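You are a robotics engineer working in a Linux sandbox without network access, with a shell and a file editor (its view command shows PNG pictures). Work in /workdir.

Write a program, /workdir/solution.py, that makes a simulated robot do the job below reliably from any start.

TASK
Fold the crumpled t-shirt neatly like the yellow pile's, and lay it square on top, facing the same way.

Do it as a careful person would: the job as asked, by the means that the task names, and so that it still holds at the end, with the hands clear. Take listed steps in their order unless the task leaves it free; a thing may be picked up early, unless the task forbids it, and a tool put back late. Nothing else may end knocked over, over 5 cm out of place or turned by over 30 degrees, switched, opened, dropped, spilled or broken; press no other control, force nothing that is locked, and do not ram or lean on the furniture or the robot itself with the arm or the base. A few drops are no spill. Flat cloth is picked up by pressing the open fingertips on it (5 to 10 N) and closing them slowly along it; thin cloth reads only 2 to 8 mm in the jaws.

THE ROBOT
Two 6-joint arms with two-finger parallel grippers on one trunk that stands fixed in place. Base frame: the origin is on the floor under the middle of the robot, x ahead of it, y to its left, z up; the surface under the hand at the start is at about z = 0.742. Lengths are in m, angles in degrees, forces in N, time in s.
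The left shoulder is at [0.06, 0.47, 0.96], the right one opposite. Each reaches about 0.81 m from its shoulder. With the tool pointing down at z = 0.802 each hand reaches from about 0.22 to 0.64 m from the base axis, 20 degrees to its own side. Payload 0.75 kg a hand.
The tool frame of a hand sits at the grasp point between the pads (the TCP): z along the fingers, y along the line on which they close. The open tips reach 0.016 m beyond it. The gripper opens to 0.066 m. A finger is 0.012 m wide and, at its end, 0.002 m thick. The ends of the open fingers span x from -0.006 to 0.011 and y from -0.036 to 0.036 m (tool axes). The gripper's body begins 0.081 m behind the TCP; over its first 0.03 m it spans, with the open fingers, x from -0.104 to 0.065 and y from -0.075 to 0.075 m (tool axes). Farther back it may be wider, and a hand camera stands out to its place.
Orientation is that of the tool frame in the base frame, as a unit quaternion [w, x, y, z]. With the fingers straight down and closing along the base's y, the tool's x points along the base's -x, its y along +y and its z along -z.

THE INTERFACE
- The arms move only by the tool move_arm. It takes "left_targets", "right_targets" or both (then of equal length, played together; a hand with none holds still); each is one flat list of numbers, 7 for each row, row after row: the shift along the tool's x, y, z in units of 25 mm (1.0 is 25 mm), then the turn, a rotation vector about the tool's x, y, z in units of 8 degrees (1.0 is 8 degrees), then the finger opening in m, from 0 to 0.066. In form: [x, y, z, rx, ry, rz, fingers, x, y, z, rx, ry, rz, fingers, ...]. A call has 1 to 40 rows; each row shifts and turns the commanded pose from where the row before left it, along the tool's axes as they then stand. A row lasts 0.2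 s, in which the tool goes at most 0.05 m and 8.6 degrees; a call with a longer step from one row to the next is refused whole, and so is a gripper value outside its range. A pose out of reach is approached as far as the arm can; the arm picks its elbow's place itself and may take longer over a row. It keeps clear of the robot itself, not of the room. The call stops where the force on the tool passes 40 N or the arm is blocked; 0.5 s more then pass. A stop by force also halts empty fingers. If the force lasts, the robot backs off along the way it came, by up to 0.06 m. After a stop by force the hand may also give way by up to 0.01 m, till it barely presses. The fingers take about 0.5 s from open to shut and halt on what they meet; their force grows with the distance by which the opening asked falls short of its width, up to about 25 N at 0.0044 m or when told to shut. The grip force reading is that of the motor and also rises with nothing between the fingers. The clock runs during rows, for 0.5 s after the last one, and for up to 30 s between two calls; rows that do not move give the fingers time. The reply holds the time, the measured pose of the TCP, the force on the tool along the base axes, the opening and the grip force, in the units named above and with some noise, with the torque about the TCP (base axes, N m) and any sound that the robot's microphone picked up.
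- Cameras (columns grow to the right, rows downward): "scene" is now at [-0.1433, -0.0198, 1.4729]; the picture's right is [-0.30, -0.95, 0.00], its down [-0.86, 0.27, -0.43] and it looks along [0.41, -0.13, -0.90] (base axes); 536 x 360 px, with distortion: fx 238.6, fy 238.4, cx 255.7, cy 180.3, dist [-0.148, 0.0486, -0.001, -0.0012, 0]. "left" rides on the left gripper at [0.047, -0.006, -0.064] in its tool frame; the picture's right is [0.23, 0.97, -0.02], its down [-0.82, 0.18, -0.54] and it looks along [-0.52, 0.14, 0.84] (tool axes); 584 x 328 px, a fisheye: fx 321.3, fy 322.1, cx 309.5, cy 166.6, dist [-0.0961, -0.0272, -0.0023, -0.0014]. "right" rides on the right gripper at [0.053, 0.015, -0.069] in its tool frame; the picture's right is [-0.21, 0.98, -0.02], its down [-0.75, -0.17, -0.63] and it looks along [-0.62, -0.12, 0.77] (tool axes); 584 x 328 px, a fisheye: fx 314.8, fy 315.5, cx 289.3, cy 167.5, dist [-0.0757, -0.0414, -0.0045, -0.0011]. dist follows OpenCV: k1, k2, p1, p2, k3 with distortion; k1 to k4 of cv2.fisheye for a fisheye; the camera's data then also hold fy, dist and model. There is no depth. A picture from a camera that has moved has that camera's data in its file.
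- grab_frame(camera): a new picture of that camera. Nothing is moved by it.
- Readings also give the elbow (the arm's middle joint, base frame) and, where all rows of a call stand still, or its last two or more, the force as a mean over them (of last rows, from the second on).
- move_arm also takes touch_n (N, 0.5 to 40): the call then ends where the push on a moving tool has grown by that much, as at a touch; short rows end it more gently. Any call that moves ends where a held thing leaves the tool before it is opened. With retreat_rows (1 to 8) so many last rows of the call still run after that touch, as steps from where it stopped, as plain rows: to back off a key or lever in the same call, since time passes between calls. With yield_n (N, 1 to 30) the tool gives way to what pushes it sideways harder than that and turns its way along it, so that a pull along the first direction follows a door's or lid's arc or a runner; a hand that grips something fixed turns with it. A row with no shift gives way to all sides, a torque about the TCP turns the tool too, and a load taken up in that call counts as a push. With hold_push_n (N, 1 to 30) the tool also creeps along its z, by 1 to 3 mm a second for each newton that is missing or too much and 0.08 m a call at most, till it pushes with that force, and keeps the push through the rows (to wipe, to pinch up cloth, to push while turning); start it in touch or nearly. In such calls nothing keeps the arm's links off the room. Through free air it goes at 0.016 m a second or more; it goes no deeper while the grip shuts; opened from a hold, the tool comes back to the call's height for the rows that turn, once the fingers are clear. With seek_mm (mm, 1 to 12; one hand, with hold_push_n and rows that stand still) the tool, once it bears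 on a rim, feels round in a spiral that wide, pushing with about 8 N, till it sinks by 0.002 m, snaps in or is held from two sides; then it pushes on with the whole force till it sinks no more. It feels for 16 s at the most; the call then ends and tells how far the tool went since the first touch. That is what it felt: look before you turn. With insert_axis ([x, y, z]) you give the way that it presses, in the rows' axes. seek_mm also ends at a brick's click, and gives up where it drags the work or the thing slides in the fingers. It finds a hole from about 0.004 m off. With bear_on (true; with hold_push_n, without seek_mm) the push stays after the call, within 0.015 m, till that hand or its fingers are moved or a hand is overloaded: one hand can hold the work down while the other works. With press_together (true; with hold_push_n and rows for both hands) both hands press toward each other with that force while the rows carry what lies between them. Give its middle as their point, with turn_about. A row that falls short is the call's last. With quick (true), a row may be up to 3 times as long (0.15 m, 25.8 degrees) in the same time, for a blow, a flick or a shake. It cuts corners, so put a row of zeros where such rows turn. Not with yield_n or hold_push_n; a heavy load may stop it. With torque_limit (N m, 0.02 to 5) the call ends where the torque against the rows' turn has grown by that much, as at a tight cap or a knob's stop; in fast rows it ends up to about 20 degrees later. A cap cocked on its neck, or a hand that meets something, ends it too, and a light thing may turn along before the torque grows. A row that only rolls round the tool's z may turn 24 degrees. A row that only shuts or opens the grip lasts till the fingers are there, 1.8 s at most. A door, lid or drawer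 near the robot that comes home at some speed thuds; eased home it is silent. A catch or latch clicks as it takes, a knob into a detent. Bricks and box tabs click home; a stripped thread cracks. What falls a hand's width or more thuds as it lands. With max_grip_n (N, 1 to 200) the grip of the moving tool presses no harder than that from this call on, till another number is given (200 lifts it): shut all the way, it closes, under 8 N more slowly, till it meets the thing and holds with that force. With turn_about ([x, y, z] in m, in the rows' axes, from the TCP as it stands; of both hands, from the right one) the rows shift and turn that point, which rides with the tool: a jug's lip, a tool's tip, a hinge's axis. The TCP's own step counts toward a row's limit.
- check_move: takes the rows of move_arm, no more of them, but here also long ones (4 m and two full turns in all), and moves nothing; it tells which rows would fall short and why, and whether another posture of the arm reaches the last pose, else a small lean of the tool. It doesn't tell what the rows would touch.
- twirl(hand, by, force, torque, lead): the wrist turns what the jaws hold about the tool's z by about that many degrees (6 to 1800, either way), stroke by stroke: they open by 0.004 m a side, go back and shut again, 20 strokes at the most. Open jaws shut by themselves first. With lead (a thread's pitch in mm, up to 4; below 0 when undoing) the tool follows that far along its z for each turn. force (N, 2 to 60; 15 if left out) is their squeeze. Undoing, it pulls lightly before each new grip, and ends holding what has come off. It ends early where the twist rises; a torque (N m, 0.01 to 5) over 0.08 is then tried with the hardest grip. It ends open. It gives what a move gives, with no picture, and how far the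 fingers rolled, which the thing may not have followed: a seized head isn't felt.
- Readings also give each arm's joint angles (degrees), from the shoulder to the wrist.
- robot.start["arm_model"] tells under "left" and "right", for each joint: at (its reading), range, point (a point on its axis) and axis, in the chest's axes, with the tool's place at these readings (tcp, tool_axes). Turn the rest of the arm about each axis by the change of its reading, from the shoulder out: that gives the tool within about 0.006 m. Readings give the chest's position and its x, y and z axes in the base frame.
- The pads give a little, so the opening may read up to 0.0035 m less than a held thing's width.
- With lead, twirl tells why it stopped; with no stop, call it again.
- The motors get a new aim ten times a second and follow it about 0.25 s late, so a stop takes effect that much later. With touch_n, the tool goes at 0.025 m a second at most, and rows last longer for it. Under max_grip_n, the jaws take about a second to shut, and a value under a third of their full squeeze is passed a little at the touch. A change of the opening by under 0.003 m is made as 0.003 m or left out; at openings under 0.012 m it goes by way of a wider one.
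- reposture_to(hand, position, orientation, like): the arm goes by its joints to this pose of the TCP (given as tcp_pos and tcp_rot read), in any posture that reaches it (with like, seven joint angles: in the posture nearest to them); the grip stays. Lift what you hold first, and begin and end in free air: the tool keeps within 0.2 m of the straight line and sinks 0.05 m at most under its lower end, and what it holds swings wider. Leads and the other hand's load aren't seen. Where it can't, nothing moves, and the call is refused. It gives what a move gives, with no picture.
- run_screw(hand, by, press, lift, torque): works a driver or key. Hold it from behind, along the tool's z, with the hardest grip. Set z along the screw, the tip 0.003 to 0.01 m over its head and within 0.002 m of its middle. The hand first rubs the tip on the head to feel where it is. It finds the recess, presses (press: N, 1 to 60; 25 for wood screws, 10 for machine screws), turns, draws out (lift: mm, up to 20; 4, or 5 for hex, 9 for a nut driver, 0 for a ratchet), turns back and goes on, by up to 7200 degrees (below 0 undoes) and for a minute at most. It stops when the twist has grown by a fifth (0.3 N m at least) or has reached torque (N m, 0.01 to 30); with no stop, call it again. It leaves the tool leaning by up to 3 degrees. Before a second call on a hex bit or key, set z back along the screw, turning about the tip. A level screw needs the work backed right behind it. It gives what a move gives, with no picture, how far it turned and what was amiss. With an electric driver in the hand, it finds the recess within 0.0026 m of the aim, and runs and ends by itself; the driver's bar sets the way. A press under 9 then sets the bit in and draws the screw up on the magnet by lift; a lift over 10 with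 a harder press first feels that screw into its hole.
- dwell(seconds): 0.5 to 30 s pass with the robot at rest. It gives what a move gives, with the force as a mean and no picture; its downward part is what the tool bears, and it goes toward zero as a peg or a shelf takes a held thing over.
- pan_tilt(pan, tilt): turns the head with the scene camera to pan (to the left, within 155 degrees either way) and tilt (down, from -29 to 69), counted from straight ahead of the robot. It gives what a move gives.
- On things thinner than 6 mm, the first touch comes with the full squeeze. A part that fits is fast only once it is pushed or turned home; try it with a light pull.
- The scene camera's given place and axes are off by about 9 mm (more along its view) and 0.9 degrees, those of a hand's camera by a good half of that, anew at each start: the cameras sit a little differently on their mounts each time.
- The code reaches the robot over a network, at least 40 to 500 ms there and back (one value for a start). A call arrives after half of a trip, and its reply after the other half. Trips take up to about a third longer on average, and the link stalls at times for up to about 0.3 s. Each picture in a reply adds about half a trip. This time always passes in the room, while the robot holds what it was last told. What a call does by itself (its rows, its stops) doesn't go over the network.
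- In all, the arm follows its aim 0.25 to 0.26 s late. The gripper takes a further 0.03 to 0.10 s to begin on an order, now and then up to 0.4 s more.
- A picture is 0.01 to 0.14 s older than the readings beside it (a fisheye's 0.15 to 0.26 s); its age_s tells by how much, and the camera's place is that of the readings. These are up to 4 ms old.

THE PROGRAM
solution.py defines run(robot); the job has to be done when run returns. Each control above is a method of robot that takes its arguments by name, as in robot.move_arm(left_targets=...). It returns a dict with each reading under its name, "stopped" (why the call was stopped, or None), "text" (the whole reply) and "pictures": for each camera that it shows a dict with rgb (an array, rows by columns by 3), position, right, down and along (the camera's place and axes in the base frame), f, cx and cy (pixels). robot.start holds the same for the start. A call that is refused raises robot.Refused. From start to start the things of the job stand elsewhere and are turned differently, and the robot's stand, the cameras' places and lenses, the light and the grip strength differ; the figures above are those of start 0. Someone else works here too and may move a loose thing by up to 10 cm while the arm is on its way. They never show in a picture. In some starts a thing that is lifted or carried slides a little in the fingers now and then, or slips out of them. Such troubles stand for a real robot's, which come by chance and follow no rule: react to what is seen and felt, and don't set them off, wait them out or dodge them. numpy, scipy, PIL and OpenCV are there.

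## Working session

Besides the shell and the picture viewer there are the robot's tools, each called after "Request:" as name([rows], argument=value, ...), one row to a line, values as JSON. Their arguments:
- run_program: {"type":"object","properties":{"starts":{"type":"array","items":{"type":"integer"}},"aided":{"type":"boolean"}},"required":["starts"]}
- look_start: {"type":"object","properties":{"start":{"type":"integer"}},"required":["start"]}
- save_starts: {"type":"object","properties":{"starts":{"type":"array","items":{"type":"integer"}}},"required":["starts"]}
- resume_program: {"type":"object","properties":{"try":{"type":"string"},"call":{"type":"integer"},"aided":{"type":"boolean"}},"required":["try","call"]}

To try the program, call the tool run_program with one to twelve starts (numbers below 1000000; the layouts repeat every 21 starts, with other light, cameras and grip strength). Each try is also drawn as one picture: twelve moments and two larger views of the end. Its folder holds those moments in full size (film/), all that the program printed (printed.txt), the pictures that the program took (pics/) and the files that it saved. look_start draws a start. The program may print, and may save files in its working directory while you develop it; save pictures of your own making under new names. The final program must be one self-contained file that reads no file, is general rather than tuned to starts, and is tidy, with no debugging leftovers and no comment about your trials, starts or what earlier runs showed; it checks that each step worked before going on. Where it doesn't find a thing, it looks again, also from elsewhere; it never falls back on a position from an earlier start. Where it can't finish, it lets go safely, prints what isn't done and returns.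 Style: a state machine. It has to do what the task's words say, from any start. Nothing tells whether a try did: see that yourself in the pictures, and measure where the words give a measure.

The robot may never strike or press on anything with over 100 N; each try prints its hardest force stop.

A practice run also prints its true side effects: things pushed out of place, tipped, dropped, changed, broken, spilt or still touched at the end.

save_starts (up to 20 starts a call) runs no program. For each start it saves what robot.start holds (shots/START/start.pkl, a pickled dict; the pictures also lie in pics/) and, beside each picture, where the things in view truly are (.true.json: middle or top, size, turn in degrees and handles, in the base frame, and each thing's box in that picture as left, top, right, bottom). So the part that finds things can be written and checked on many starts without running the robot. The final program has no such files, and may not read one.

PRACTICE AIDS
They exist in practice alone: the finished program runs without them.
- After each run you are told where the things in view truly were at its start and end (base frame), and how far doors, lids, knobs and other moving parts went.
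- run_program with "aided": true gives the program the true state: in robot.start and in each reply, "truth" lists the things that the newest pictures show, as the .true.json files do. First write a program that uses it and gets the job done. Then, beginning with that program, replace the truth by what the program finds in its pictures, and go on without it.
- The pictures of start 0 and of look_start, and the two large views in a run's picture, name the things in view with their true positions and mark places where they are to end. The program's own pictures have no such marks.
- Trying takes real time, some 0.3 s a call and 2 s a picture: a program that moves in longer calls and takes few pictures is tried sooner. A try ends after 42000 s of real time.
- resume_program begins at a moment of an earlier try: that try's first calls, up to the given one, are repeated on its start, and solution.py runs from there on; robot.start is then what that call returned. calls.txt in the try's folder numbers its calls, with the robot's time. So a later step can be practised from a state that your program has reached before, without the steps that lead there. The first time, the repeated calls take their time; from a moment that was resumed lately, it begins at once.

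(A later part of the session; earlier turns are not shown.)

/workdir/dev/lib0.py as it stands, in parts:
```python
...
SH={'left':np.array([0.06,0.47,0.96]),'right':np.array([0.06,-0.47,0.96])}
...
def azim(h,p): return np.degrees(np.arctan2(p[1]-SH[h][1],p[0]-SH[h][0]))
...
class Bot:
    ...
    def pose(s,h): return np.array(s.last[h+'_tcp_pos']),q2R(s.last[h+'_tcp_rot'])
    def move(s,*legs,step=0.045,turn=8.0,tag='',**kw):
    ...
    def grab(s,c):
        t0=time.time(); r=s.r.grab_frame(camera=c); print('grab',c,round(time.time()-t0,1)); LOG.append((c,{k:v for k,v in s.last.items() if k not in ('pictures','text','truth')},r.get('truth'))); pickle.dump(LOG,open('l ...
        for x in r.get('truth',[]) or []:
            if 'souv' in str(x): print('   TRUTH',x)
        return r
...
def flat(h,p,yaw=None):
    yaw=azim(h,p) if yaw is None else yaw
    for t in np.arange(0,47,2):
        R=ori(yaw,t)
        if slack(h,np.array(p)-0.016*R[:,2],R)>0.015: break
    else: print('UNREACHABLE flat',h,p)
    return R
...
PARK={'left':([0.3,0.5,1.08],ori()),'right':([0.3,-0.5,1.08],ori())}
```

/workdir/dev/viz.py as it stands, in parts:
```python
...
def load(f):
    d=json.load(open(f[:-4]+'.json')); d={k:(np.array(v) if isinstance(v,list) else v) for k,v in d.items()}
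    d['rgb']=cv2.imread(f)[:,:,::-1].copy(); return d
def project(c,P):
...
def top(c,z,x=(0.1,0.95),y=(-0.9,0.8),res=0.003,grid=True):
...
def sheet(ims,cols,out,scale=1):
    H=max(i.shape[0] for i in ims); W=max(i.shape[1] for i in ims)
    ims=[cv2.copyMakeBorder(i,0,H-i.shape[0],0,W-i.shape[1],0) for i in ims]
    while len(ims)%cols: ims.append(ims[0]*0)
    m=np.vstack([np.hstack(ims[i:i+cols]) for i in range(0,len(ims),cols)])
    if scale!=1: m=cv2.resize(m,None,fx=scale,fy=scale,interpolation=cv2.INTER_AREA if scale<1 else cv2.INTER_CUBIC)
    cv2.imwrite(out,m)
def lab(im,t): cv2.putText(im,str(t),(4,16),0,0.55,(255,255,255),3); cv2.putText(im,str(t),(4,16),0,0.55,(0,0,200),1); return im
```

Request:
run_program(starts=[0,1,2,3,4,5,6,8,9,10,12,14], aided=true)

```text
start 0: the program ran to its end; ended at 79 s after 41 calls; force stops 0; side effects: none; picture: runs/005_start0/film.png
truly, at the start (base frame, m): yellow souvenir t-shirt middle [0.412, 0.068, 0.77], its own corners (two of the hem, then the upper outer ends) [[0.347, 0.073, 0.744], [0.392, -0.007, 0.744], [0.427, -0.027, 0.743], [0.352, 0.14, 0.743]], the middle of its top edge [0.514, 0.068, 0.744], 20% lying open; folded yellow t-shirt middle [0.323, -0.268, 0.773], turned -83.0 degrees; folded yellow t-shirt middle [0.335, -0.26, 0.752], turned -86.0 degrees
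truly, at the end (base frame, m): yellow souvenir t-shirt middle [0.424, 0.199, 0.757], its own corners (two of the hem, then the upper outer ends) [[0.6, 0.181, 0.745], [0.568, 0.111, 0.75], [0.385, 0.213, 0.777], [0.528, 0.226, 0.743]], the middle of its top edge [0.325, 0.283, 0.744], 36% lying open; folded yellow t-shirt middle [0.322, -0.269, 0.773], turned -84.0 degrees; folded yellow t-shirt middle [0.335, -0.261, 0.752], turned -86.0 degrees

start 1: the program ran to its end; ended at 83 s after 41 calls; force stops 0; side effects: none; picture: runs/005_start1/film.png
truly, at the start (base frame, m): yellow souvenir t-shirt middle [0.494, 0.022, 0.767], its own corners (two of the hem, then the upper outer ends) [[0.432, 0.045, 0.741], [0.454, -0.044, 0.741], [0.482, -0.074, 0.74], [0.456, 0.108, 0.74]], the middle of its top edge [0.592, -0.006, 0.741], 20% lying open; folded yellow t-shirt middle [0.505, -0.301, 0.77], turned -95.0 degrees; folded yellow t-shirt middle [0.515, -0.304, 0.749], turned -98.0 degrees
truly, at the end (base frame, m): yellow souvenir t-shirt middle [0.393, 0.056, 0.745], its own corners (two of the hem, then the upper outer ends) [[0.507, -0.18, 0.741], [0.24, -0.126, 0.753], [0.269, 0.182, 0.772], [0.476, 0.065, 0.74]], the middle of its top edge [0.439, 0.252, 0.742], 84% lying open; folded yellow t-shirt middle [0.505, -0.301, 0.77], turned -95.0 degrees; folded yellow t-shirt middle [0.515, -0.304, 0.749], turned -98.0 degrees

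start 2: the program ran to its end; ended at 81 s after 41 calls; force stops 0; side effects: none; picture: runs/005_start2/film.png
truly, at the start (base frame, m): yellow souvenir t-shirt middle [0.459, -0.115, 0.768], its own corners (two of the hem, then the upper outer ends) [[0.394, -0.113, 0.741], [0.443, -0.19, 0.741], [0.479, -0.209, 0.741], [0.396, -0.045, 0.741]], the middle of its top edge [0.561, -0.11, 0.741], 20% lying open; folded yellow t-shirt middle [0.445, -0.505, 0.771], turned -88.0 degrees; folded yellow t-shirt middle [0.458, -0.496, 0.75], turned -90.0 degrees
truly, at the end (base frame, m): yellow souvenir t-shirt middle [0.462, -0.137, 0.755], its own corners (two of the hem, then the upper outer ends) [[0.493, -0.156, 0.756], [0.272, -0.162, 0.745], [0.541, -0.16, 0.749], [0.404, -0.135, 0.742]], the middle of its top edge [0.616, -0.082, 0.742], 33% lying open; folded yellow t-shirt middle [0.445, -0.505, 0.771], turned -88.0 degrees; folded yellow t-shirt middle [0.458, -0.496, 0.75], turned -90.0 degrees

start 3: the program ran to its end; ended at 78 s after 41 calls; force stops 0; side effects: none; picture: runs/005_start3/film.png
truly, at the start (base frame, m): yellow souvenir t-shirt middle [0.492, -0.047, 0.765], its own corners (two of the hem, then the upper outer ends) [[0.428, -0.035, 0.739], [0.464, -0.119, 0.739], [0.496, -0.144, 0.738], [0.441, 0.031, 0.738]], the middle of its top edge [0.593, -0.059, 0.739], 21% lying open
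truly, at the end (base frame, m): yellow souvenir t-shirt middle [0.4, 0.04, 0.742], its own corners (two of the hem, then the upper outer ends) [[0.447, -0.15, 0.739], [0.258, -0.134, 0.757], [0.263, 0.179, 0.764], [0.59, 0.058, 0.738]], the middle of its top edge [0.445, 0.224, 0.739], 87% lying open; folded yellow t-shirt middle [0.543, -0.426, 0.768], turned -88.0 degrees; folded yellow t-shirt middle [0.555, -0.42, 0.747], turned -90.0 degrees

start 4: the program ran to its end; ended at 86 s after 41 calls; force stops 0; side effects: none; picture: runs/005_start4/film.png
truly, at the start (base frame, m): yellow souvenir t-shirt middle [0.408, -0.011, 0.765], its own corners (two of the hem, then the upper outer ends) [[0.357, 0.03, 0.739], [0.35, -0.061, 0.739], [0.367, -0.098, 0.738], [0.4, 0.082, 0.738]], the middle of its top edge [0.493, -0.068, 0.739], 20% lying open; folded yellow t-shirt middle [0.351, -0.306, 0.768], turned -118.0 degrees; folded yellow t-shirt middle [0.359, -0.303, 0.747], turned -121.0 degrees
truly, at the end (base frame, m): yellow souvenir t-shirt middle [0.385, 0.066, 0.744], its own corners (two of the hem, then the upper outer ends) [[0.483, -0.116, 0.739], [0.244, -0.09, 0.743], [0.281, 0.182, 0.762], [0.574, 0.051, 0.738]], the middle of its top edge [0.427, 0.244, 0.745], 78% lying open; folded yellow t-shirt middle [0.351, -0.306, 0.768], turned -118.0 degrees; folded yellow t-shirt middle [0.359, -0.303, 0.747], turned -121.0 degrees

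start 5: the program ran to its end; ended at 88 s after 41 calls; force stops 0; side effects: none; picture: runs/005_start5/film.png
truly, at the start (base frame, m): yellow souvenir t-shirt middle [0.392, -0.124, 0.76], its own corners (two of the hem, then the upper outer ends) [[0.342, -0.082, 0.734], [0.333, -0.174, 0.734], [0.35, -0.211, 0.733], [0.385, -0.031, 0.733]], the middle of its top edge [0.476, -0.182, 0.734], 21% lying open; folded yellow t-shirt middle [0.386, -0.427, 0.763], turned -93.0 degrees; folded yellow t-shirt middle [0.396, -0.427, 0.742], turned -96.0 degrees
truly, at the end (base frame, m): yellow souvenir t-shirt middle [0.48, -0.106, 0.75], its own corners (two of the hem, then the upper outer ends) [[0.434, -0.166, 0.762], [0.272, -0.133, 0.738], [0.588, -0.185, 0.735], [0.5, -0.089, 0.733]], the middle of its top edge [0.662, -0.089, 0.752], 34% lying open; folded yellow t-shirt middle [0.386, -0.427, 0.763], turned -93.0 degrees; folded yellow t-shirt middle [0.396, -0.427, 0.742], turned -96.0 degrees

start 6: the program ran to its end; ended at 87 s after 41 calls; force stops 0; side effects: none; picture: runs/005_start6/film.png
truly, at the start (base frame, m): yellow souvenir t-shirt middle [0.434, -0.015, 0.775], its own corners (two of the hem, then the upper outer ends) [[0.369, -0.023, 0.749], [0.429, -0.093, 0.749], [0.468, -0.106, 0.748], [0.362, 0.044, 0.748]], the middle of its top edge [0.534, 0.004, 0.749], 21% lying open; folded yellow t-shirt middle [0.321, -0.427, 0.778], turned -109.0 degrees; folded yellow t-shirt middle [0.33, -0.426, 0.757], turned -111.0 degrees
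truly, at the end (base frame, m): yellow souvenir t-shirt middle [0.356, 0.03, 0.756], its own corners (two of the hem, then the upper outer ends) [[0.308, -0.17, 0.774], [0.273, -0.129, 0.762], [0.284, 0.197, 0.778], [0.575, -0.045, 0.755]], the middle of its top edge [0.453, 0.187, 0.754], 62% lying open; folded yellow t-shirt middle [0.321, -0.427, 0.778], turned -109.0 degrees; folded yellow t-shirt middle [0.33, -0.426, 0.757], turned -111.0 degrees

start 8: the program ran to its end; ended at 81 s after 41 calls; force stops 0; side effects: none; picture: runs/005_start8/film.png
truly, at the start (base frame, m): yellow souvenir t-shirt middle [0.403, 0.071, 0.76], its own corners (two of the hem, then the upper outer ends) [[0.339, 0.062, 0.734], [0.4, -0.006, 0.734], [0.439, -0.019, 0.733], [0.33, 0.129, 0.733]], the middle of its top edge [0.503, 0.092, 0.734], 20% lying open; folded yellow t-shirt middle [0.424, -0.266, 0.763], turned -56.0 degrees; folded yellow t-shirt middle [0.429, -0.261, 0.742], turned -59.0 degrees
truly, at the end (base frame, m): yellow souvenir t-shirt middle [0.391, 0.05, 0.738], its own corners (two of the hem, then the upper outer ends) [[0.458, -0.09, 0.738], [0.312, -0.12, 0.753], [0.27, 0.169, 0.754], [0.599, 0.047, 0.733]], the middle of its top edge [0.446, 0.236, 0.735], 77% lying open; folded yellow t-shirt middle [0.424, -0.266, 0.763], turned -56.0 degrees; folded yellow t-shirt middle [0.429, -0.261, 0.742], turned -59.0 degrees

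start 9: the program ran to its end; ended at 74 s after 41 calls; force stops 0; side effects: none; picture: runs/005_start9/film.png
truly, at the start (base frame, m): yellow souvenir t-shirt middle [0.448, -0.033, 0.768], its own corners (two of the hem, then the upper outer ends) [[0.389, -0.004, 0.742], [0.402, -0.095, 0.742], [0.427, -0.127, 0.741], [0.419, 0.056, 0.741]], the middle of its top edge [0.543, -0.071, 0.742], 20% lying open; folded yellow t-shirt middle [0.392, -0.302, 0.771], turned -80.0 degrees; folded yellow t-shirt middle [0.403, -0.293, 0.75], turned -83.0 degrees
truly, at the end (base frame, m): yellow souvenir t-shirt middle [0.365, 0.028, 0.745], its own corners (two of the hem, then the upper outer ends) [[0.422, -0.192, 0.742], [0.27, -0.101, 0.75], [0.273, 0.193, 0.765], [0.601, 0.036, 0.741]], the middle of its top edge [0.424, 0.199, 0.742], 78% lying open; folded yellow t-shirt middle [0.392, -0.302, 0.771], turned -80.0 degrees; folded yellow t-shirt middle [0.403, -0.293, 0.75], turned -83.0 degrees

start 10: the program ran to its end; ended at 78 s after 41 calls; force stops 0; side effects: none; picture: runs/005_start10/film.png
truly, at the start (base frame, m): yellow souvenir t-shirt middle [0.372, -0.171, 0.768], its own corners (two of the hem, then the upper outer ends) [[0.306, -0.172, 0.742], [0.359, -0.247, 0.742], [0.396, -0.264, 0.741], [0.306, -0.105, 0.741]], the middle of its top edge [0.473, -0.162, 0.742], 20% lying open; folded yellow t-shirt middle [0.323, -0.483, 0.771], turned -114.0 degrees; folded yellow t-shirt middle [0.333, -0.481, 0.75], turned -117.0 degrees
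truly, at the end (base frame, m): yellow souvenir t-shirt middle [0.361, 0.069, 0.754], its own corners (two of the hem, then the upper outer ends) [[0.441, -0.033, 0.751], [0.33, -0.108, 0.744], [0.384, 0.085, 0.742], [0.291, 0.213, 0.761]], the middle of its top edge [0.449, 0.206, 0.742], 43% lying open; folded yellow t-shirt middle [0.323, -0.483, 0.771], turned -114.0 degrees; folded yellow t-shirt middle [0.333, -0.481, 0.75], turned -117.0 degrees

start 12: the program ran to its end; ended at 83 s after 41 calls; force stops 0; side effects: none; picture: runs/005_start12/film.png
truly, at the start (base frame, m): yellow souvenir t-shirt middle [0.426, -0.182, 0.767], its own corners (two of the hem, then the upper outer ends) [[0.369, -0.15, 0.741], [0.377, -0.242, 0.741], [0.4, -0.275, 0.74], [0.402, -0.092, 0.74]], the middle of its top edge [0.518, -0.225, 0.741], 20% lying open; folded yellow t-shirt middle [0.4, -0.508, 0.771], turned -92.0 degrees; folded yellow t-shirt middle [0.412, -0.503, 0.749], turned -94.0 degrees
truly, at the end (base frame, m): yellow souvenir t-shirt middle [0.378, 0.055, 0.746], its own corners (two of the hem, then the upper outer ends) [[0.478, -0.19, 0.741], [0.206, -0.104, 0.747], [0.269, 0.194, 0.762], [0.589, 0.089, 0.74]], the middle of its top edge [0.405, 0.231, 0.741], 81% lying open; folded yellow t-shirt middle [0.4, -0.508, 0.771], turned -92.0 degrees; folded yellow t-shirt middle [0.412, -0.503, 0.749], turned -94.0 degrees

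start 14: the program ran to its end; ended at 79 s after 41 calls; force stops 0; side effects: none; picture: runs/005_start14/film.png
truly, at the start (base frame, m): yellow souvenir t-shirt middle [0.402, -0.078, 0.777], its own corners (two of the hem, then the upper outer ends) [[0.338, -0.066, 0.751], [0.375, -0.15, 0.751], [0.408, -0.174, 0.75], [0.351, 0.0, 0.75]], the middle of its top edge [0.504, -0.089, 0.751], 20% lying open; folded yellow t-shirt middle [0.465, -0.431, 0.78], turned -105.0 degrees
truly, at the end (base frame, m): yellow souvenir t-shirt middle [0.309, 0.096, 0.765], its own corners (two of the hem, then the upper outer ends) [[0.365, -0.092, 0.767], [0.368, -0.064, 0.759], [0.259, 0.217, 0.785], [0.286, 0.218, 0.778]], the middle of its top edge [0.422, 0.226, 0.751], 38% lying open; folded yellow t-shirt middle [0.465, -0.431, 0.78], turned -105.0 degrees; folded yellow t-shirt middle [0.474, -0.432, 0.759], turned -107.0 degrees
```

```bash
cd /workdir; ls runs/005_start1 runs/005_start1/pics | tr '\n' ' '; for s in 0 1 2 3 4 5 6 8 9 10 12 14; do echo "== $s" $(grep -h wall runs/005_start$s/log.txt | awk '{printf "%d ", $2%100000}') $(grep -hE "HANG|PAIR|UNREACH" runs/005_start$s/log.txt | cut -c1-100 | sed -E 's/([0-9]\.[0-9]{3})[0-9]+/\1/g'); done
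python3 -c "
import sys; sys.path.insert(0,'dev')
from viz import *
ims=[]
for s in [0,1,2,3,4,5,6,8,9,10,12,14]:
    f=sorted(glob.glob(f'runs/005_start{s}/pics/*_scene.png'))
    zt=json.load(open(f'shots/{s}/pics/000_scene.true.json'))['things'][0]['own_corners'][0][2]-0.002
    for k in (-3,-1): ims.append(lab(top(load(f[k]),zt,x=(0.15,0.75),y=(-0.3,0.45),res=0.003),s))
sheet(ims,6,'m1.png')
"
```

```text
runs/005_start1: calls.txt film film.png log.pkl log.txt pics printed.txt solution.py  runs/005_start1/pics: 000_left.json 000_left.png 000_right.json 000_right.png 000_scene.json 000_scene.png 003_scene.json 003_scene.png 005_scene.json 005_scene.png 007_scene.json 007_scene.png 009_scene.json 009_scene.png 011_scene.json 011_scene.png 012_left.json 012_left.png 013_right.json 013_right.png 017_scene.json 017_scene.png 019_scene.json 019_scene.png 026_scene.json 026_scene.png 028_scene.json 028_scene.png 033_scene.json 033_scene.png 037_scene.json 037_scene.png 042_scene.json 042_scene.png 046_scene.json 046_scene.png 048_left.json 048_left.png == 0 87831 88568 HANG 0.368 [0.209 0.102 0.135 0.368 0.233] HANG 0.445 [0.380 0.445 0.319 0.132 0.069] PAIR 1 2
== 1 87845 88623 HANG 0.300 [0.187 0.102 0.236 0.300 0.259] HANG 0.438 [0.341 0.438 0.355 0.075 0.122] PAIR 1 2
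== 2 87830 88584 HANG 0.349 [0.200 0.096 0.219 0.349 0.307] HANG 0.406 [0.257 0.406 0.395 0.021 0.188] PAIR 1 2 UNREACHABLE flat left [ 0.597 -0.066 0.739 ]
== 3 87843 88579 HANG 0.332 [0.206 0.103 0.265 0.332 0.275] HANG 0.416 [0.349 0.416 0.312 0.096 0.076] PAIR 1 2
== 4 87831 88623 HANG 0.295 [0.175 0.093 0.229 0.295 0.268] HANG 0.455 [0.302 0.455 0.423 0.021 0.208] PAIR 1 2 UNREACHABLE flat left [ 0.613 -0.014 0.737 ]
== 5 87841 88591 HANG 0.317 [0.189 0.099 0.217 0.317 0.270] HANG 0.459 [0.296 0.459 0.442 0.012 0.227] PAIR 1 2 UNREACHABLE flat left [ 0.629 -0.016 0.732 ]
== 6 87844 88626 HANG 0.349 [0.203 0.105 0.276 0.349 0.299] HANG 0.437 [0.437 0.410 0.202 0.264 0.006] PAIR 1 2
== 8 87831 88545 HANG 0.349 [0.204 0.104 0.218 0.349 0.297] HANG 0.476 [0.324 0.476 0.440 0.009 0.219] PAIR 1 2 UNREACHABLE flat left [0.625 0.005 0.732 ]
== 9 87843 88615 HANG 0.310 [0.181 0.097 0.241 0.310 0.273] HANG 0.422 [0.308 0.422 0.348 0.045 0.127] PAIR 1 2
== 10 87831 88561 HANG 0.356 [0.204 0.093 0.212 0.356 0.280] HANG 0.400 [0.399 0.391 0.210 0.207 0.010] PAIR 1 3
== 12 87845 88611 HANG 0.334 [0.197 0.102 0.214 0.334 0.276] HANG 0.421 [0.307 0.421 0.352 0.03 0.12 ] PAIR 1 2
== 14 87828 88573 HANG 0.327 [0.193 0.100 0.217 0.327 0.275] HANG 0.412 [0.412 0.376 0.197 0.246 0.001] PAIR 1 3
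```

View /workdir/m1.png

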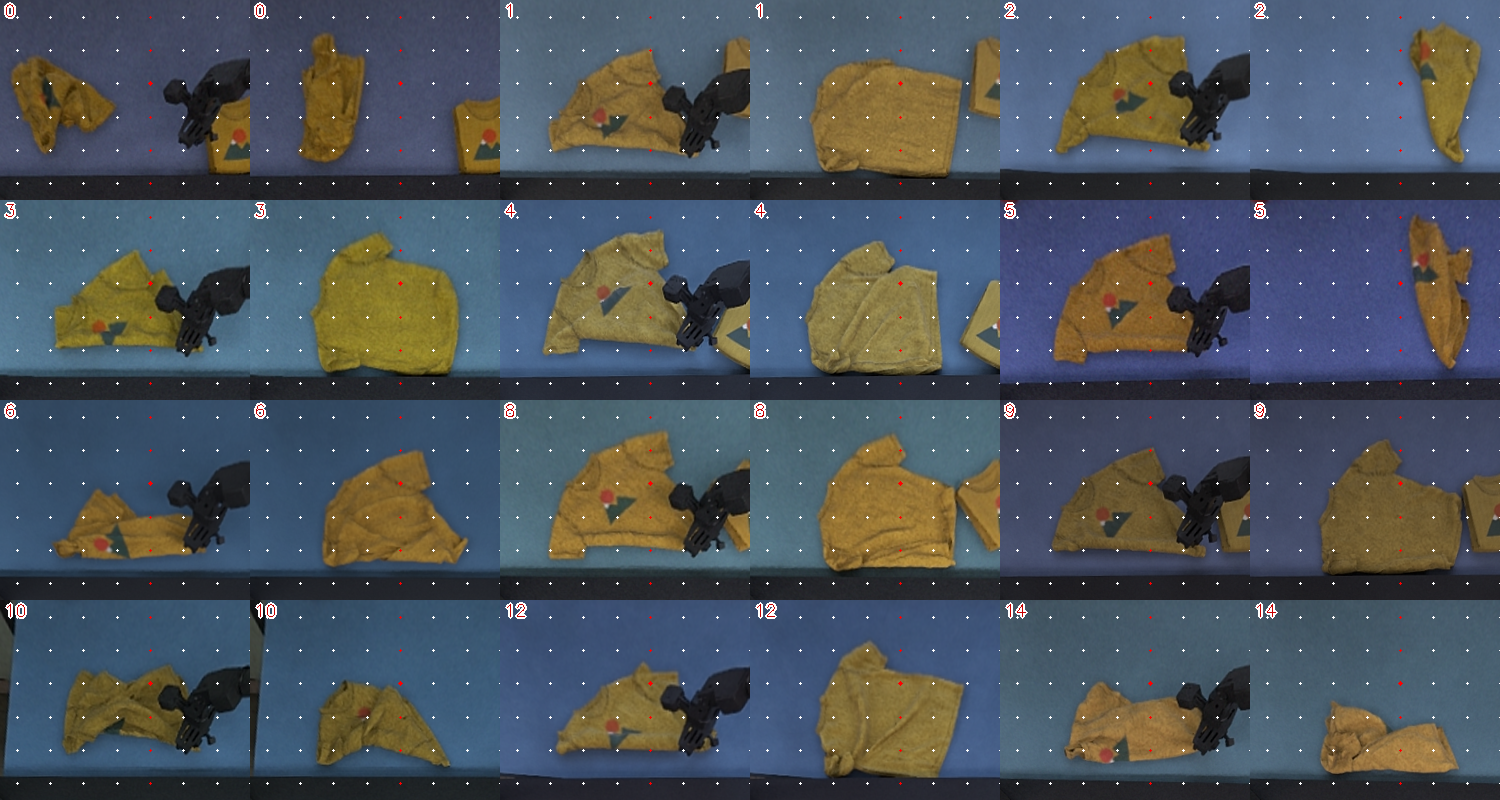

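```bash
cd /workdir; grep -v TRUTH runs/005_start3/log.txt | sed -n '22,75p' | cut -c1-170; for s in 0 2 5; do grep -A2 -E "^\[press|^\[lift" runs/005_start$s/log.txt | grep -E "cmd|press|lift" | cut -c1-150 | sed -E 's/rot \[[^]]*\]//'| awk '{printf "%s | ", ($1 ~ /^\[/) ? $1 : $1" "$(NF-1)" "$NF}'; echo; done
python3 -c "
import sys; sys.path.insert(0,'dev')
from viz import *
ims=[]
for s in [3,8,12]:
    ims.append(cv2.imread(f'runs/005_start{s}/pics/048_left.png'))
for s in [3,8,12]:
    ims.append(cv2.imread(f'runs/005_start{s}/pics/033_scene.png'))
for s in [3,8,12]:
    ims.append(cv2.imread(f'runs/005_start{s}/pics/042_scene.png'))
sheet(ims,3,'m1.png')
"
```

```text
grab left 0.7
grab right 0.7
[grab] t=17.7 real=50.3 rows=14 stopped=None pics=[]
    left cmd [0.3  0.5  1.08] err [-0.0035  0.0009 -0.0044] rot [-1.3  0.2  0.2] F [-1.6, -0.4, -1.0] w 0.066 0.1
    right cmd [ 0.492 -0.047  0.787] err [-0.0012  0.0027 -0.0036] rot [-0.   0.2 -0. ] F [0.3, 1.1, 1.4] w 0.005 32.8
[lift] t=20.9 real=52.0 rows=13 stopped=None pics=[]
    right cmd [0.38  0.1   1.297] err [ 0.0001 -0.0005 -0.0062] rot [-1.1  0.3 -0.1] F [-3.2, -4.4, -2.9] w 0.005 33.0
grab scene 1.6
HANG 0.3328 [0.2068 0.1038 0.2658 0.3328 0.2758]
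[trail] t=24.6 real=51.8 rows=15 stopped=None pics=[]
    right cmd [ 0.38  -0.2    0.857] err [0.0038 0.0042 0.0051] rot [ 1.1 -0.6  0.1] F [0.1, 0.9, 0.6] w 0.005 33.5
grab scene 2.0
[approach] t=28.1 real=43.0 rows=14 stopped=None pics=[]
    left cmd [0.3485 0.0802 0.757 ] err [-0.0013  0.      0.0026] rot [0.2 0.2 0.5] F [-2.0, 1.6, 1.4] w 0.039 0.1
[press] t=30.3 real=28.4 rows=4 stopped=None pics=[]
    left cmd [0.3485 0.0802 0.757 ] err [-0.0002 -0.0049 -0.0009] rot [-0.8 -0.6  0. ] F [-1.3, 1.4, 7.3] w 0.0034 32.7
[rel] t=33.5 real=54.4 rows=12 stopped=None pics=[]
    right cmd [ 0.3  -0.5   1.08] err [-0.0013  0.0017 -0.0078] rot [ 1.  1. -0.] F [-0.3, -0.3, -0.9] w 0.04 0.0
[lift] t=36.9 real=33.7 rows=14 stopped=None pics=[]
    left cmd [ 0.38  -0.08   1.297] err [ 0.0001  0.008  -0.0146] rot [1.1 0.6 0.3] F [-2.3, 3.8, -3.3] w 0.0034 33.0
grab scene 1.7
HANG 0.4164 [0.3494 0.4164 0.3124 0.0964 0.0764]
[trail] t=40.4 real=34.3 rows=14 stopped=None pics=[]
    left cmd [0.38   0.22   0.8834] err [ 0.0015  0.0001 -0.0034] rot [-1.2 -0.6 -0.2] F [0.5, -0.7, 1.0] w 0.0033 33.0
grab scene 1.9
[approach] t=43.8 real=31.6 rows=13 stopped=None pics=[]
    right cmd [ 0.4381 -0.1682  0.757 ] err [0.0019 0.0002 0.0029] rot [ 0.2  0.2 -0.4] F [0.0, 0.4, 0.3] w 0.04 0.0
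[press] t=45.3 real=17.5 rows=4 stopped=None pics=[]
    right cmd [ 0.4381 -0.1682  0.757 ] err [0.0026 0.0041 0.0008] rot [ 0.7 -0.5 -0.1] F [-1.5, -2.3, 9.9] w 0.0033 32.9
[lift2] t=47.7 real=59.1 rows=9 stopped=None pics=[]
    left cmd [0.5    0.2464 1.117 ] err [-0.0052  0.0051 -0.0098] rot [-0.3  0.2 -0.5] F [-4.5, 2.3, -2.5] w 0.0033 32.9
    right cmd [ 0.5   -0.13   1.117] err [-0.0068 -0.0031 -0.0096] rot [-0.1  0.8  0.2] F [-2.8, -1.7, -2.4] w 0.0032 32.7
grab scene 3.3
[lay2] t=51.3 real=40.8 rows=14 stopped=None pics=[]
    left cmd [0.3    0.2464 0.767 ] err [ 0.0035  0.0004 -0.0038] rot [-0.8 -0.9  0.2] F [1.3, -0.3, 0.9] w 0.0033 34.0
    right cmd [ 0.3   -0.13   0.767] err [ 0.0032 -0.0007 -0.0008] rot [ 0.7 -0.8  0.1] F [0.6, 1.4, 1.8] w 0.0032 33.3
[rel] t=54.5 real=30.5 rows=12 stopped=None pics=[]
    left cmd [0.3  0.5  1.08] err [-0.0045  0.003  -0.0166] rot [-1.   0.5  0.5] F [-1.2, -1.2, -0.6] w 0.0404 0.0
grab scene 1.7
PAIR 1 2
[approach] t=58.4 real=40.8 rows=16 stopped=None pics=[]
    left cmd [0.5568 0.0565 0.76  ] err [-0.0015  0.0029 -0.0021] rot [-0.4 -0.   0.4] F [-2.2, 2.3, 3.0] w 0.0404 0.0
[press] t=60.0 real=19.4 rows=4 stopped=None pics=[]
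    left cmd [0.5568 0.0565 0.76  ] err [-0.0001 -0.0012 -0.0019] rot [-0.8 -0.3  0.3] F [-3.6, 3.0, 6.1] w 0.0024 33.0
[lift3] t=62.9 real=37.1 rows=11 stopped=None pics=[]
    left cmd [0.5   0.2   1.217] err [-0.0016  0.0026 -0.0176] rot [-0.3  1.2 -0.6] F [0.0, -1.7, -0.7] w 0.0024 33.1
    right cmd [ 0.5   -0.13   1.217] err [-0.0076  0.0026 -0.0095] rot [-0.3  0.7  1. ] F [-3.7, -1.6, -3.3] w 0.0032 33.5
grab scene 1.6
[lay3] t=67.2 real=47.7 rows=18 stopped=None pics=[]
    left cmd [0.26  0.2   0.767] err [ 0.0048 -0.0037 -0.0029] rot [-1.3 -1.3 -0. ] F [1.0, -2.2, 2.3] w 0.0024 33.0
    right cmd [ 0.26  -0.13   0.767] err [ 0.0028  0.0047 -0.0025] rot [ 1.3 -1.1 -0.2] F [0.3, 2.6, 1.3] w 0.003 33.3
[rel] t=75.4 real=35.5 rows=14 stopped=None pics=[]
    left cmd [0.3  0.5  1.08] err [-0.006   0.0054 -0.0162] rot [-1.1  0.2  0.2] F [-1.5, 1.0, -1.1] w 0.0404 0.0
    right cmd [ 0.3  -0.5   1.08] err [-0.0082 -0.0029 -0.0165] rot [ 0.9  0.5 -0. ] F [-1.1, 0.4, -1.3] w 0.04 0.0
[lift] | right 0.005 24.9 | [press] | left 0.0028 24.5 | [lift] | left 0.0028 25.3 | [press] | right 0.0 19.3 | [lift2] | left 0.0028 25.5 | right 0.0 19.3 | [press] | left 0.0044 24.5 | [lift3] | left 0.0044 25.0 | right 0.0 19.1 | 
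[lift] | right 0.0043 32.6 | [press] | left 0.0031 33.2 | [lift] | left 0.003 32.4 | [press] | right 0.0036 33.1 | [lift2] | left 0.003 33.1 | right 0.0036 33.2 | [press] | left 0.0399 0.0 | [lift3] | left 0.0 26.1 | right 0.0035 33.1 | 
[lift] | right 0.0063 18.6 | [press] | left 0.0023 30.0 | [lift] | left 0.0023 30.2 | [press] | right 0.0049 30.4 | [lift2] | left 0.0023 30.0 | right 0.0048 30.0 | [press] | left 0.0403 0.1 | [lift3] | left 0.0 21.7 | right 0.0046 30.0 | 
```

View /workdir/m1.png

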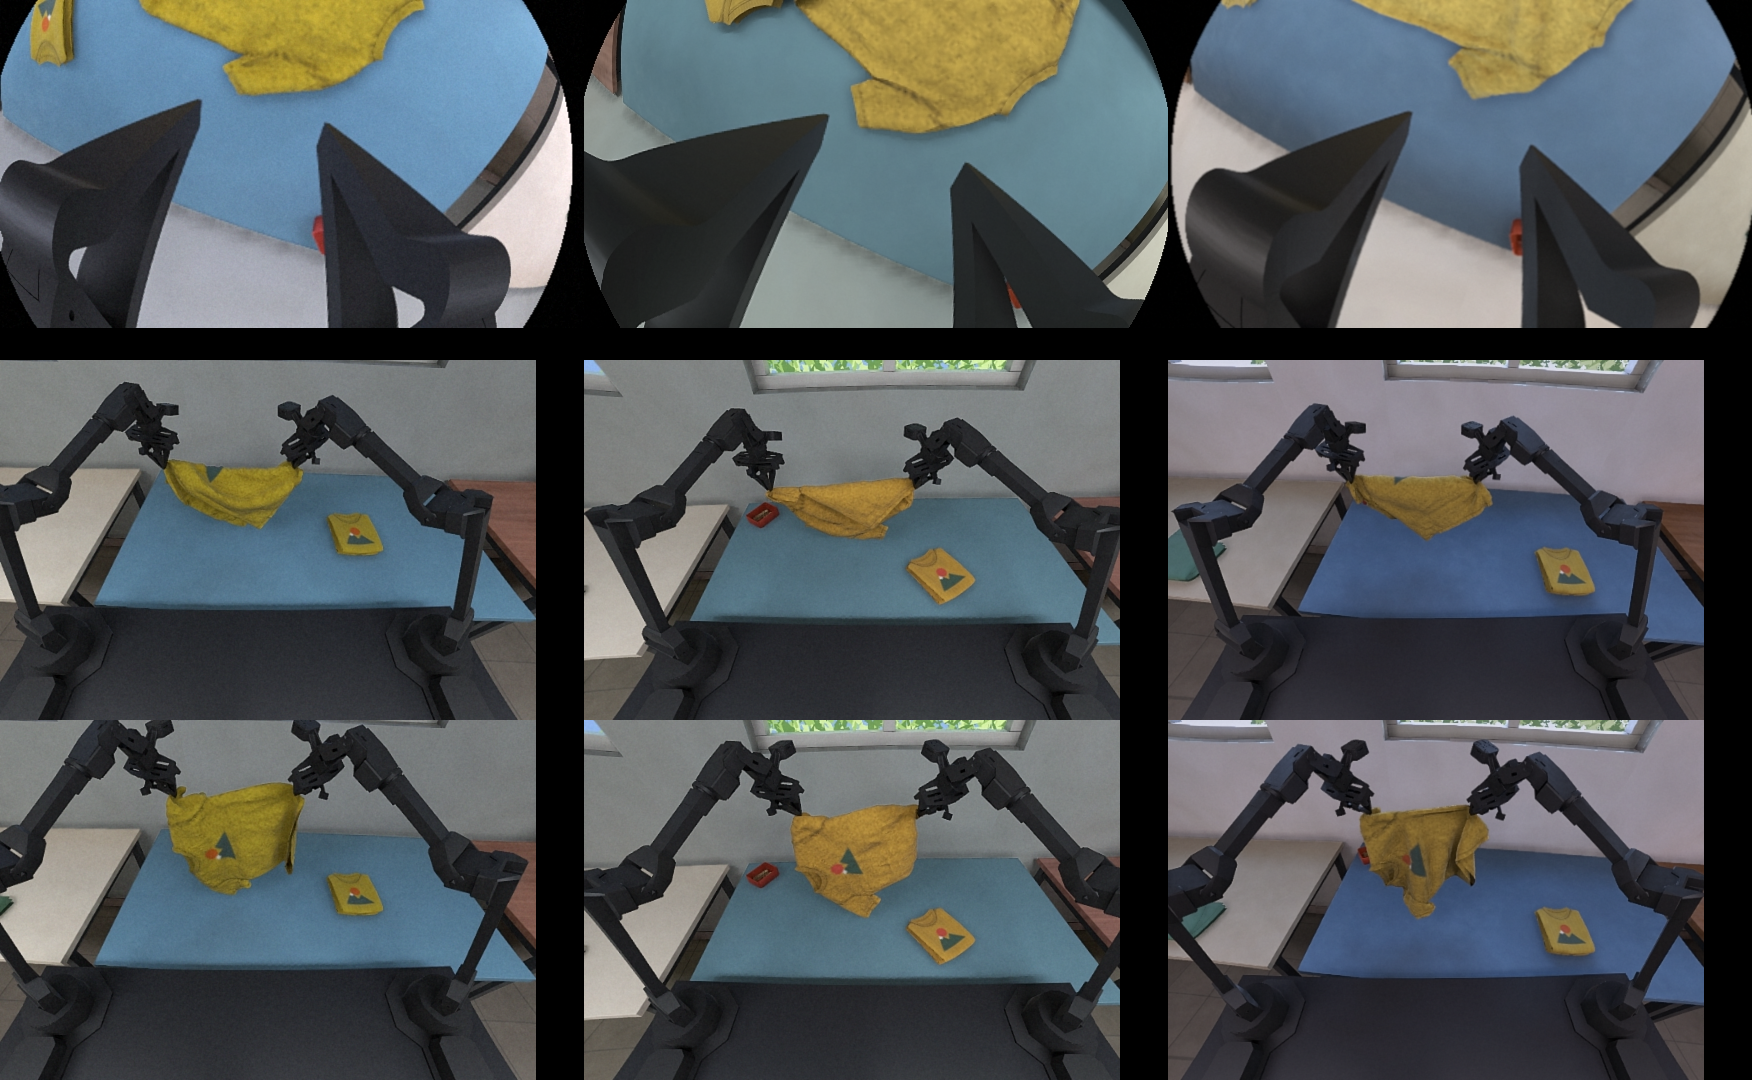

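```bash
cd /workdir; cat > dev/cal_view.py <<'EOF'
import sys,pickle; sys.path.insert(0,'dev')
from viz import *
from scipy.spatial.transform import Rotation as Rot
def q2R(q): return Rot.from_quat([q[1],q[2],q[3],q[0]]).as_matrix()
ims=[]
for s in [0,6,9,14]:
    log=[l for l in pickle.load(open(f'runs/005_start{s}/log.pkl','rb')) if l[0]=='scene']
    f=sorted(glob.glob(f'runs/005_start{s}/pics/*_scene.png'))[1:]
    for k in (1,2,4):
        c=load(f[k]); r=log[k][1]
        for h in ('left','right'):
            p=np.array(r[h+'_tcp_pos']); R=q2R(r[h+'_tcp_rot'])
            pts=np.array([[0.002,0.034,0.016],[0.002,-0.034,0.016],[0,0.075,-0.081],[0,-0.075,-0.081],[0,0,-0.03]])
            uv=project(c,p+pts@R.T); o=np.round(uv[-1]).astype(int)-42
            im=cv2.resize(c['rgb'][o[1]:o[1]+84,o[0]:o[0]+84,::-1],None,fx=3,fy=3,interpolation=cv2.INTER_CUBIC)
            for u in uv[:4]: cv2.circle(im,tuple(np.round((u-o+0.5)*3-0.5).astype(int)),2,(0,0,255),-1)
            ims.append(im)
sheet(ims,6,'m1.png')
EOF
python3 dev/cal_view.py
```

```text
(no output)
```

View /workdir/m1.png

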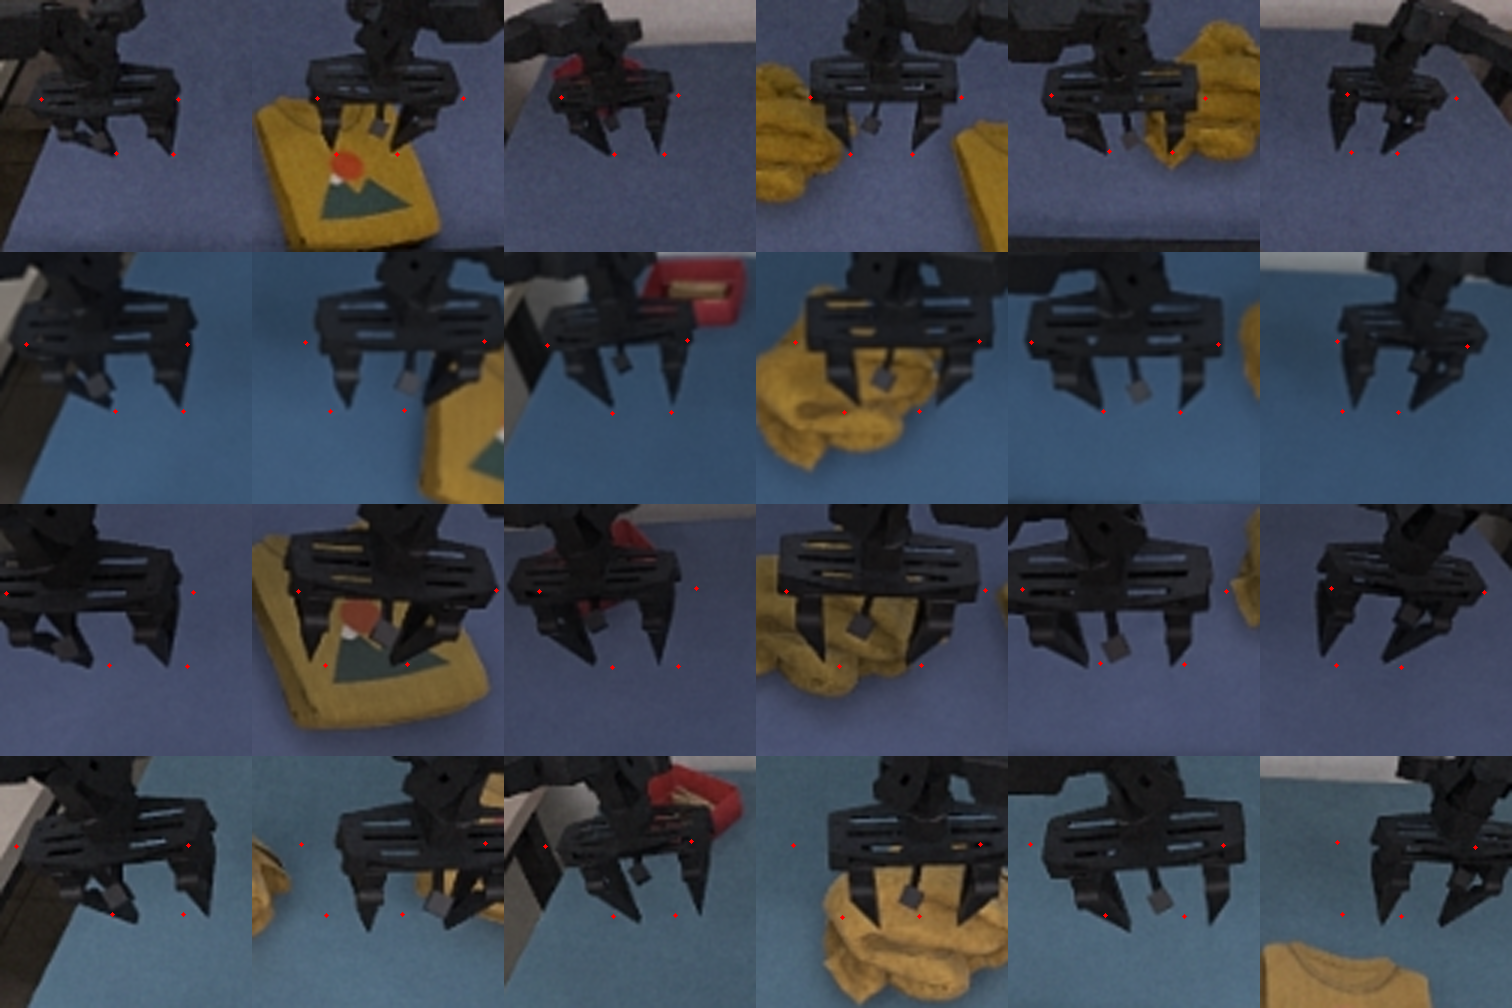

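```bash
cd /workdir; cat > dev/e4.py <<'EOF'
def run(robot):
    b=Bot(robot); L,Rr='left','right'
    robot.pan_tilt(pan=-3,tilt=50)
    b.move(PARK,tag='park')
    r=b.grab('scene'); things=[np.array(x['centre'][:2]) for x in r['truth']]
    zt=[x for x in r['truth'] if 'souv' in x['name']][0]['own_corners'][0][2]-0.002
    rng=np.random.default_rng(int(zt*1e4))
    for it in range(22):
        touch=it%3==0
        while True:
            P={L:np.array([rng.uniform(0.3,0.68),rng.uniform(0.0,0.42),zt]),Rr:np.array([rng.uniform(0.3,0.68),rng.uniform(-0.6,0.05),zt])}
            if np.linalg.norm(P[L]-P[Rr])<0.3: continue
            d={h:np.linalg.norm((P[h]-SH[h])[:2]) for h in P}
            if max(d.values())>0.68: continue
            free={h:min(np.linalg.norm(P[h][:2]-t) for t in things)>0.18 for h in P}
            if touch and not all(free.values()): continue
            break
        R={h:flat(h,P[h]+[0,0,0 if free[h] else 0.1],azim(h,P[h])+(rng.uniform(-80,80) if d[h]<0.56 else rng.uniform(-15,15))) for h in P}
        T={h:P[h]-0.016*R[h][:,2] for h in P}
        b.move({h:(np.array([*b.cmd[h][0][:2],zt+0.13]),) for h in P},{h:(T[h]+[0,0,0.11],R[h],0.05) for h in P},{h:(T[h]+[0,0,0.02 if free[h] else 0.1],) for h in P},tag='go')
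        b.grab('scene')
        if touch:
            b.move({**{h:() for h in P},'n':8},hold_push_n=5,tag='press')
            b.grab('scene')
            for h in P: b.cmd[h]=(b.pose(h)[0],b.cmd[h][1])
EOF
cat dev/lib0.py dev/e4.py > solution.py
```

```text
(no output)
```

Request:
run_program(starts=[6,9,14,15,19,7], aided=true)

```text
start 6: the program ran to its end; ended at 127 s after 63 calls; force stops 0; side effects: none; picture: runs/006_start6/film.png
truly, at the start (base frame, m): yellow souvenir t-shirt middle [0.434, -0.015, 0.775], its own corners (two of the hem, then the upper outer ends) [[0.369, -0.023, 0.749], [0.429, -0.093, 0.749], [0.468, -0.106, 0.748], [0.362, 0.044, 0.748]], the middle of its top edge [0.534, 0.004, 0.749], 21% lying open; folded yellow t-shirt middle [0.321, -0.427, 0.778], turned -109.0 degrees; folded yellow t-shirt middle [0.33, -0.426, 0.757], turned -111.0 degrees
truly, at the end (base frame, m): yellow souvenir t-shirt middle [0.434, -0.015, 0.775], its own corners (two of the hem, then the upper outer ends) [[0.369, -0.023, 0.749], [0.429, -0.093, 0.749], [0.468, -0.106, 0.748], [0.362, 0.044, 0.748]], the middle of its top edge [0.534, 0.004, 0.749], 21% lying open; folded yellow t-shirt middle [0.33, -0.426, 0.757], turned -111.0 degrees; folded yellow t-shirt middle [0.321, -0.427, 0.778], turned -109.0 degrees; peg tub middle [0.844, 0.369, 0.77], turned -90.0 degrees; wooden peg middle [0.864, 0.369, 0.759], turned 84.0 degrees

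start 9: the program ran to its end; ended at 105 s after 63 calls; force stops 0; side effects: none; picture: runs/006_start9/film.png
truly, at the start (base frame, m): yellow souvenir t-shirt middle [0.448, -0.033, 0.768], its own corners (two of the hem, then the upper outer ends) [[0.389, -0.004, 0.742], [0.402, -0.095, 0.742], [0.427, -0.127, 0.741], [0.419, 0.056, 0.741]], the middle of its top edge [0.543, -0.071, 0.742], 20% lying open; folded yellow t-shirt middle [0.392, -0.302, 0.771], turned -80.0 degrees; folded yellow t-shirt middle [0.403, -0.293, 0.75], turned -83.0 degrees
truly, at the end (base frame, m): yellow souvenir t-shirt middle [0.448, -0.033, 0.768], its own corners (two of the hem, then the upper outer ends) [[0.389, -0.004, 0.742], [0.402, -0.095, 0.742], [0.427, -0.127, 0.741], [0.419, 0.056, 0.741]], the middle of its top edge [0.543, -0.071, 0.742], 20% lying open; folded yellow t-shirt middle [0.392, -0.302, 0.771], turned -80.0 degrees; folded yellow t-shirt middle [0.403, -0.293, 0.75], turned -83.0 degrees

start 14: the program ran to its end; ended at 99 s after 63 calls; force stops 0; side effects: none; picture: runs/006_start14/film.png
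truly, at the start (base frame, m): yellow souvenir t-shirt middle [0.402, -0.078, 0.777], its own corners (two of the hem, then the upper outer ends) [[0.338, -0.066, 0.751], [0.375, -0.15, 0.751], [0.408, -0.174, 0.75], [0.351, 0.0, 0.75]], the middle of its top edge [0.504, -0.089, 0.751], 20% lying open; folded yellow t-shirt middle [0.465, -0.431, 0.78], turned -105.0 degrees
truly, at the end (base frame, m): yellow souvenir t-shirt middle [0.402, -0.078, 0.777], its own corners (two of the hem, then the upper outer ends) [[0.338, -0.066, 0.751], [0.375, -0.15, 0.751], [0.408, -0.174, 0.75], [0.351, 0.0, 0.75]], the middle of its top edge [0.504, -0.089, 0.751], 20% lying open; folded yellow t-shirt middle [0.474, -0.432, 0.759], turned -107.0 degrees; folded yellow t-shirt middle [0.465, -0.431, 0.78], turned -105.0 degrees; peg tub middle [0.839, 0.424, 0.772], turned -119.0 degrees; wooden peg middle [0.856, 0.414, 0.761], turned 55.0 degrees; wooden peg middle [0.819, 0.434, 0.761], turned -115.0 degrees

start 15: the program ran to its end; ended at 106 s after 63 calls; force stops 0; side effects: none; picture: runs/006_start15/film.png
truly, at the start (base frame, m): yellow souvenir t-shirt middle [0.442, 0.008, 0.761], its own corners (two of the hem, then the upper outer ends) [[0.378, 0.022, 0.734], [0.412, -0.063, 0.734], [0.444, -0.089, 0.734], [0.393, 0.087, 0.734]], the middle of its top edge [0.543, -0.007, 0.734], 20% lying open; folded yellow t-shirt middle [0.329, -0.289, 0.764], turned -71.0 degrees; folded yellow t-shirt middle [0.338, -0.28, 0.743], turned -74.0 degrees
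truly, at the end (base frame, m): yellow souvenir t-shirt middle [0.442, 0.008, 0.761], its own corners (two of the hem, then the upper outer ends) [[0.378, 0.022, 0.734], [0.412, -0.063, 0.734], [0.444, -0.089, 0.734], [0.393, 0.087, 0.734]], the middle of its top edge [0.543, -0.007, 0.734], 20% lying open; wooden peg middle [0.793, 0.486, 0.745], turned -104.0 degrees; peg tub middle [0.814, 0.479, 0.755], turned -108.0 degrees; wooden peg middle [0.833, 0.473, 0.745], turned 66.0 degrees; folded yellow t-shirt middle [0.329, -0.289, 0.764], turned -71.0 degrees; folded yellow t-shirt middle [0.338, -0.28, 0.743], turned -74.0 degrees

start 19: the program ran to its end; ended at 112 s after 63 calls; force stops 0; side effects: none; picture: runs/006_start19/film.png
truly, at the start (base frame, m): yellow souvenir t-shirt middle [0.427, -0.122, 0.771], its own corners (two of the hem, then the upper outer ends) [[0.37, -0.088, 0.745], [0.376, -0.18, 0.745], [0.398, -0.214, 0.744], [0.405, -0.031, 0.744]], the middle of its top edge [0.518, -0.167, 0.745], 21% lying open; folded yellow t-shirt middle [0.304, -0.479, 0.774], turned -103.0 degrees; folded yellow t-shirt middle [0.314, -0.483, 0.753], turned -106.0 degrees
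truly, at the end (base frame, m): yellow souvenir t-shirt middle [0.427, -0.122, 0.771], its own corners (two of the hem, then the upper outer ends) [[0.37, -0.088, 0.745], [0.376, -0.18, 0.745], [0.398, -0.214, 0.744], [0.405, -0.031, 0.744]], the middle of its top edge [0.518, -0.167, 0.745], 21% lying open; folded yellow t-shirt middle [0.314, -0.483, 0.753], turned -106.0 degrees; folded yellow t-shirt middle [0.304, -0.479, 0.774], turned -103.0 degrees; peg tub middle [0.847, 0.367, 0.765], turned -69.0 degrees; wooden peg middle [0.866, 0.374, 0.755], turned 105.0 degrees

start 7: the program ran to its end; ended at 106 s after 63 calls; force stops 0; side effects: none; picture: runs/006_start7/film.png
truly, at the start (base frame, m): yellow souvenir t-shirt middle [0.469, 0.124, 0.776], its own corners (two of the hem, then the upper outer ends) [[0.408, 0.147, 0.749], [0.429, 0.057, 0.749], [0.457, 0.028, 0.749], [0.432, 0.209, 0.749]], the middle of its top edge [0.567, 0.095, 0.749], 20% lying open
truly, at the end (base frame, m): yellow souvenir t-shirt middle [0.469, 0.124, 0.776], its own corners (two of the hem, then the upper outer ends) [[0.408, 0.147, 0.749], [0.429, 0.057, 0.749], [0.457, 0.028, 0.749], [0.432, 0.209, 0.749]], the middle of its top edge [0.567, 0.095, 0.749], 20% lying open; folded yellow t-shirt middle [0.538, -0.311, 0.779], turned -76.0 degrees; folded yellow t-shirt middle [0.548, -0.3, 0.758], turned -78.0 degrees
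```

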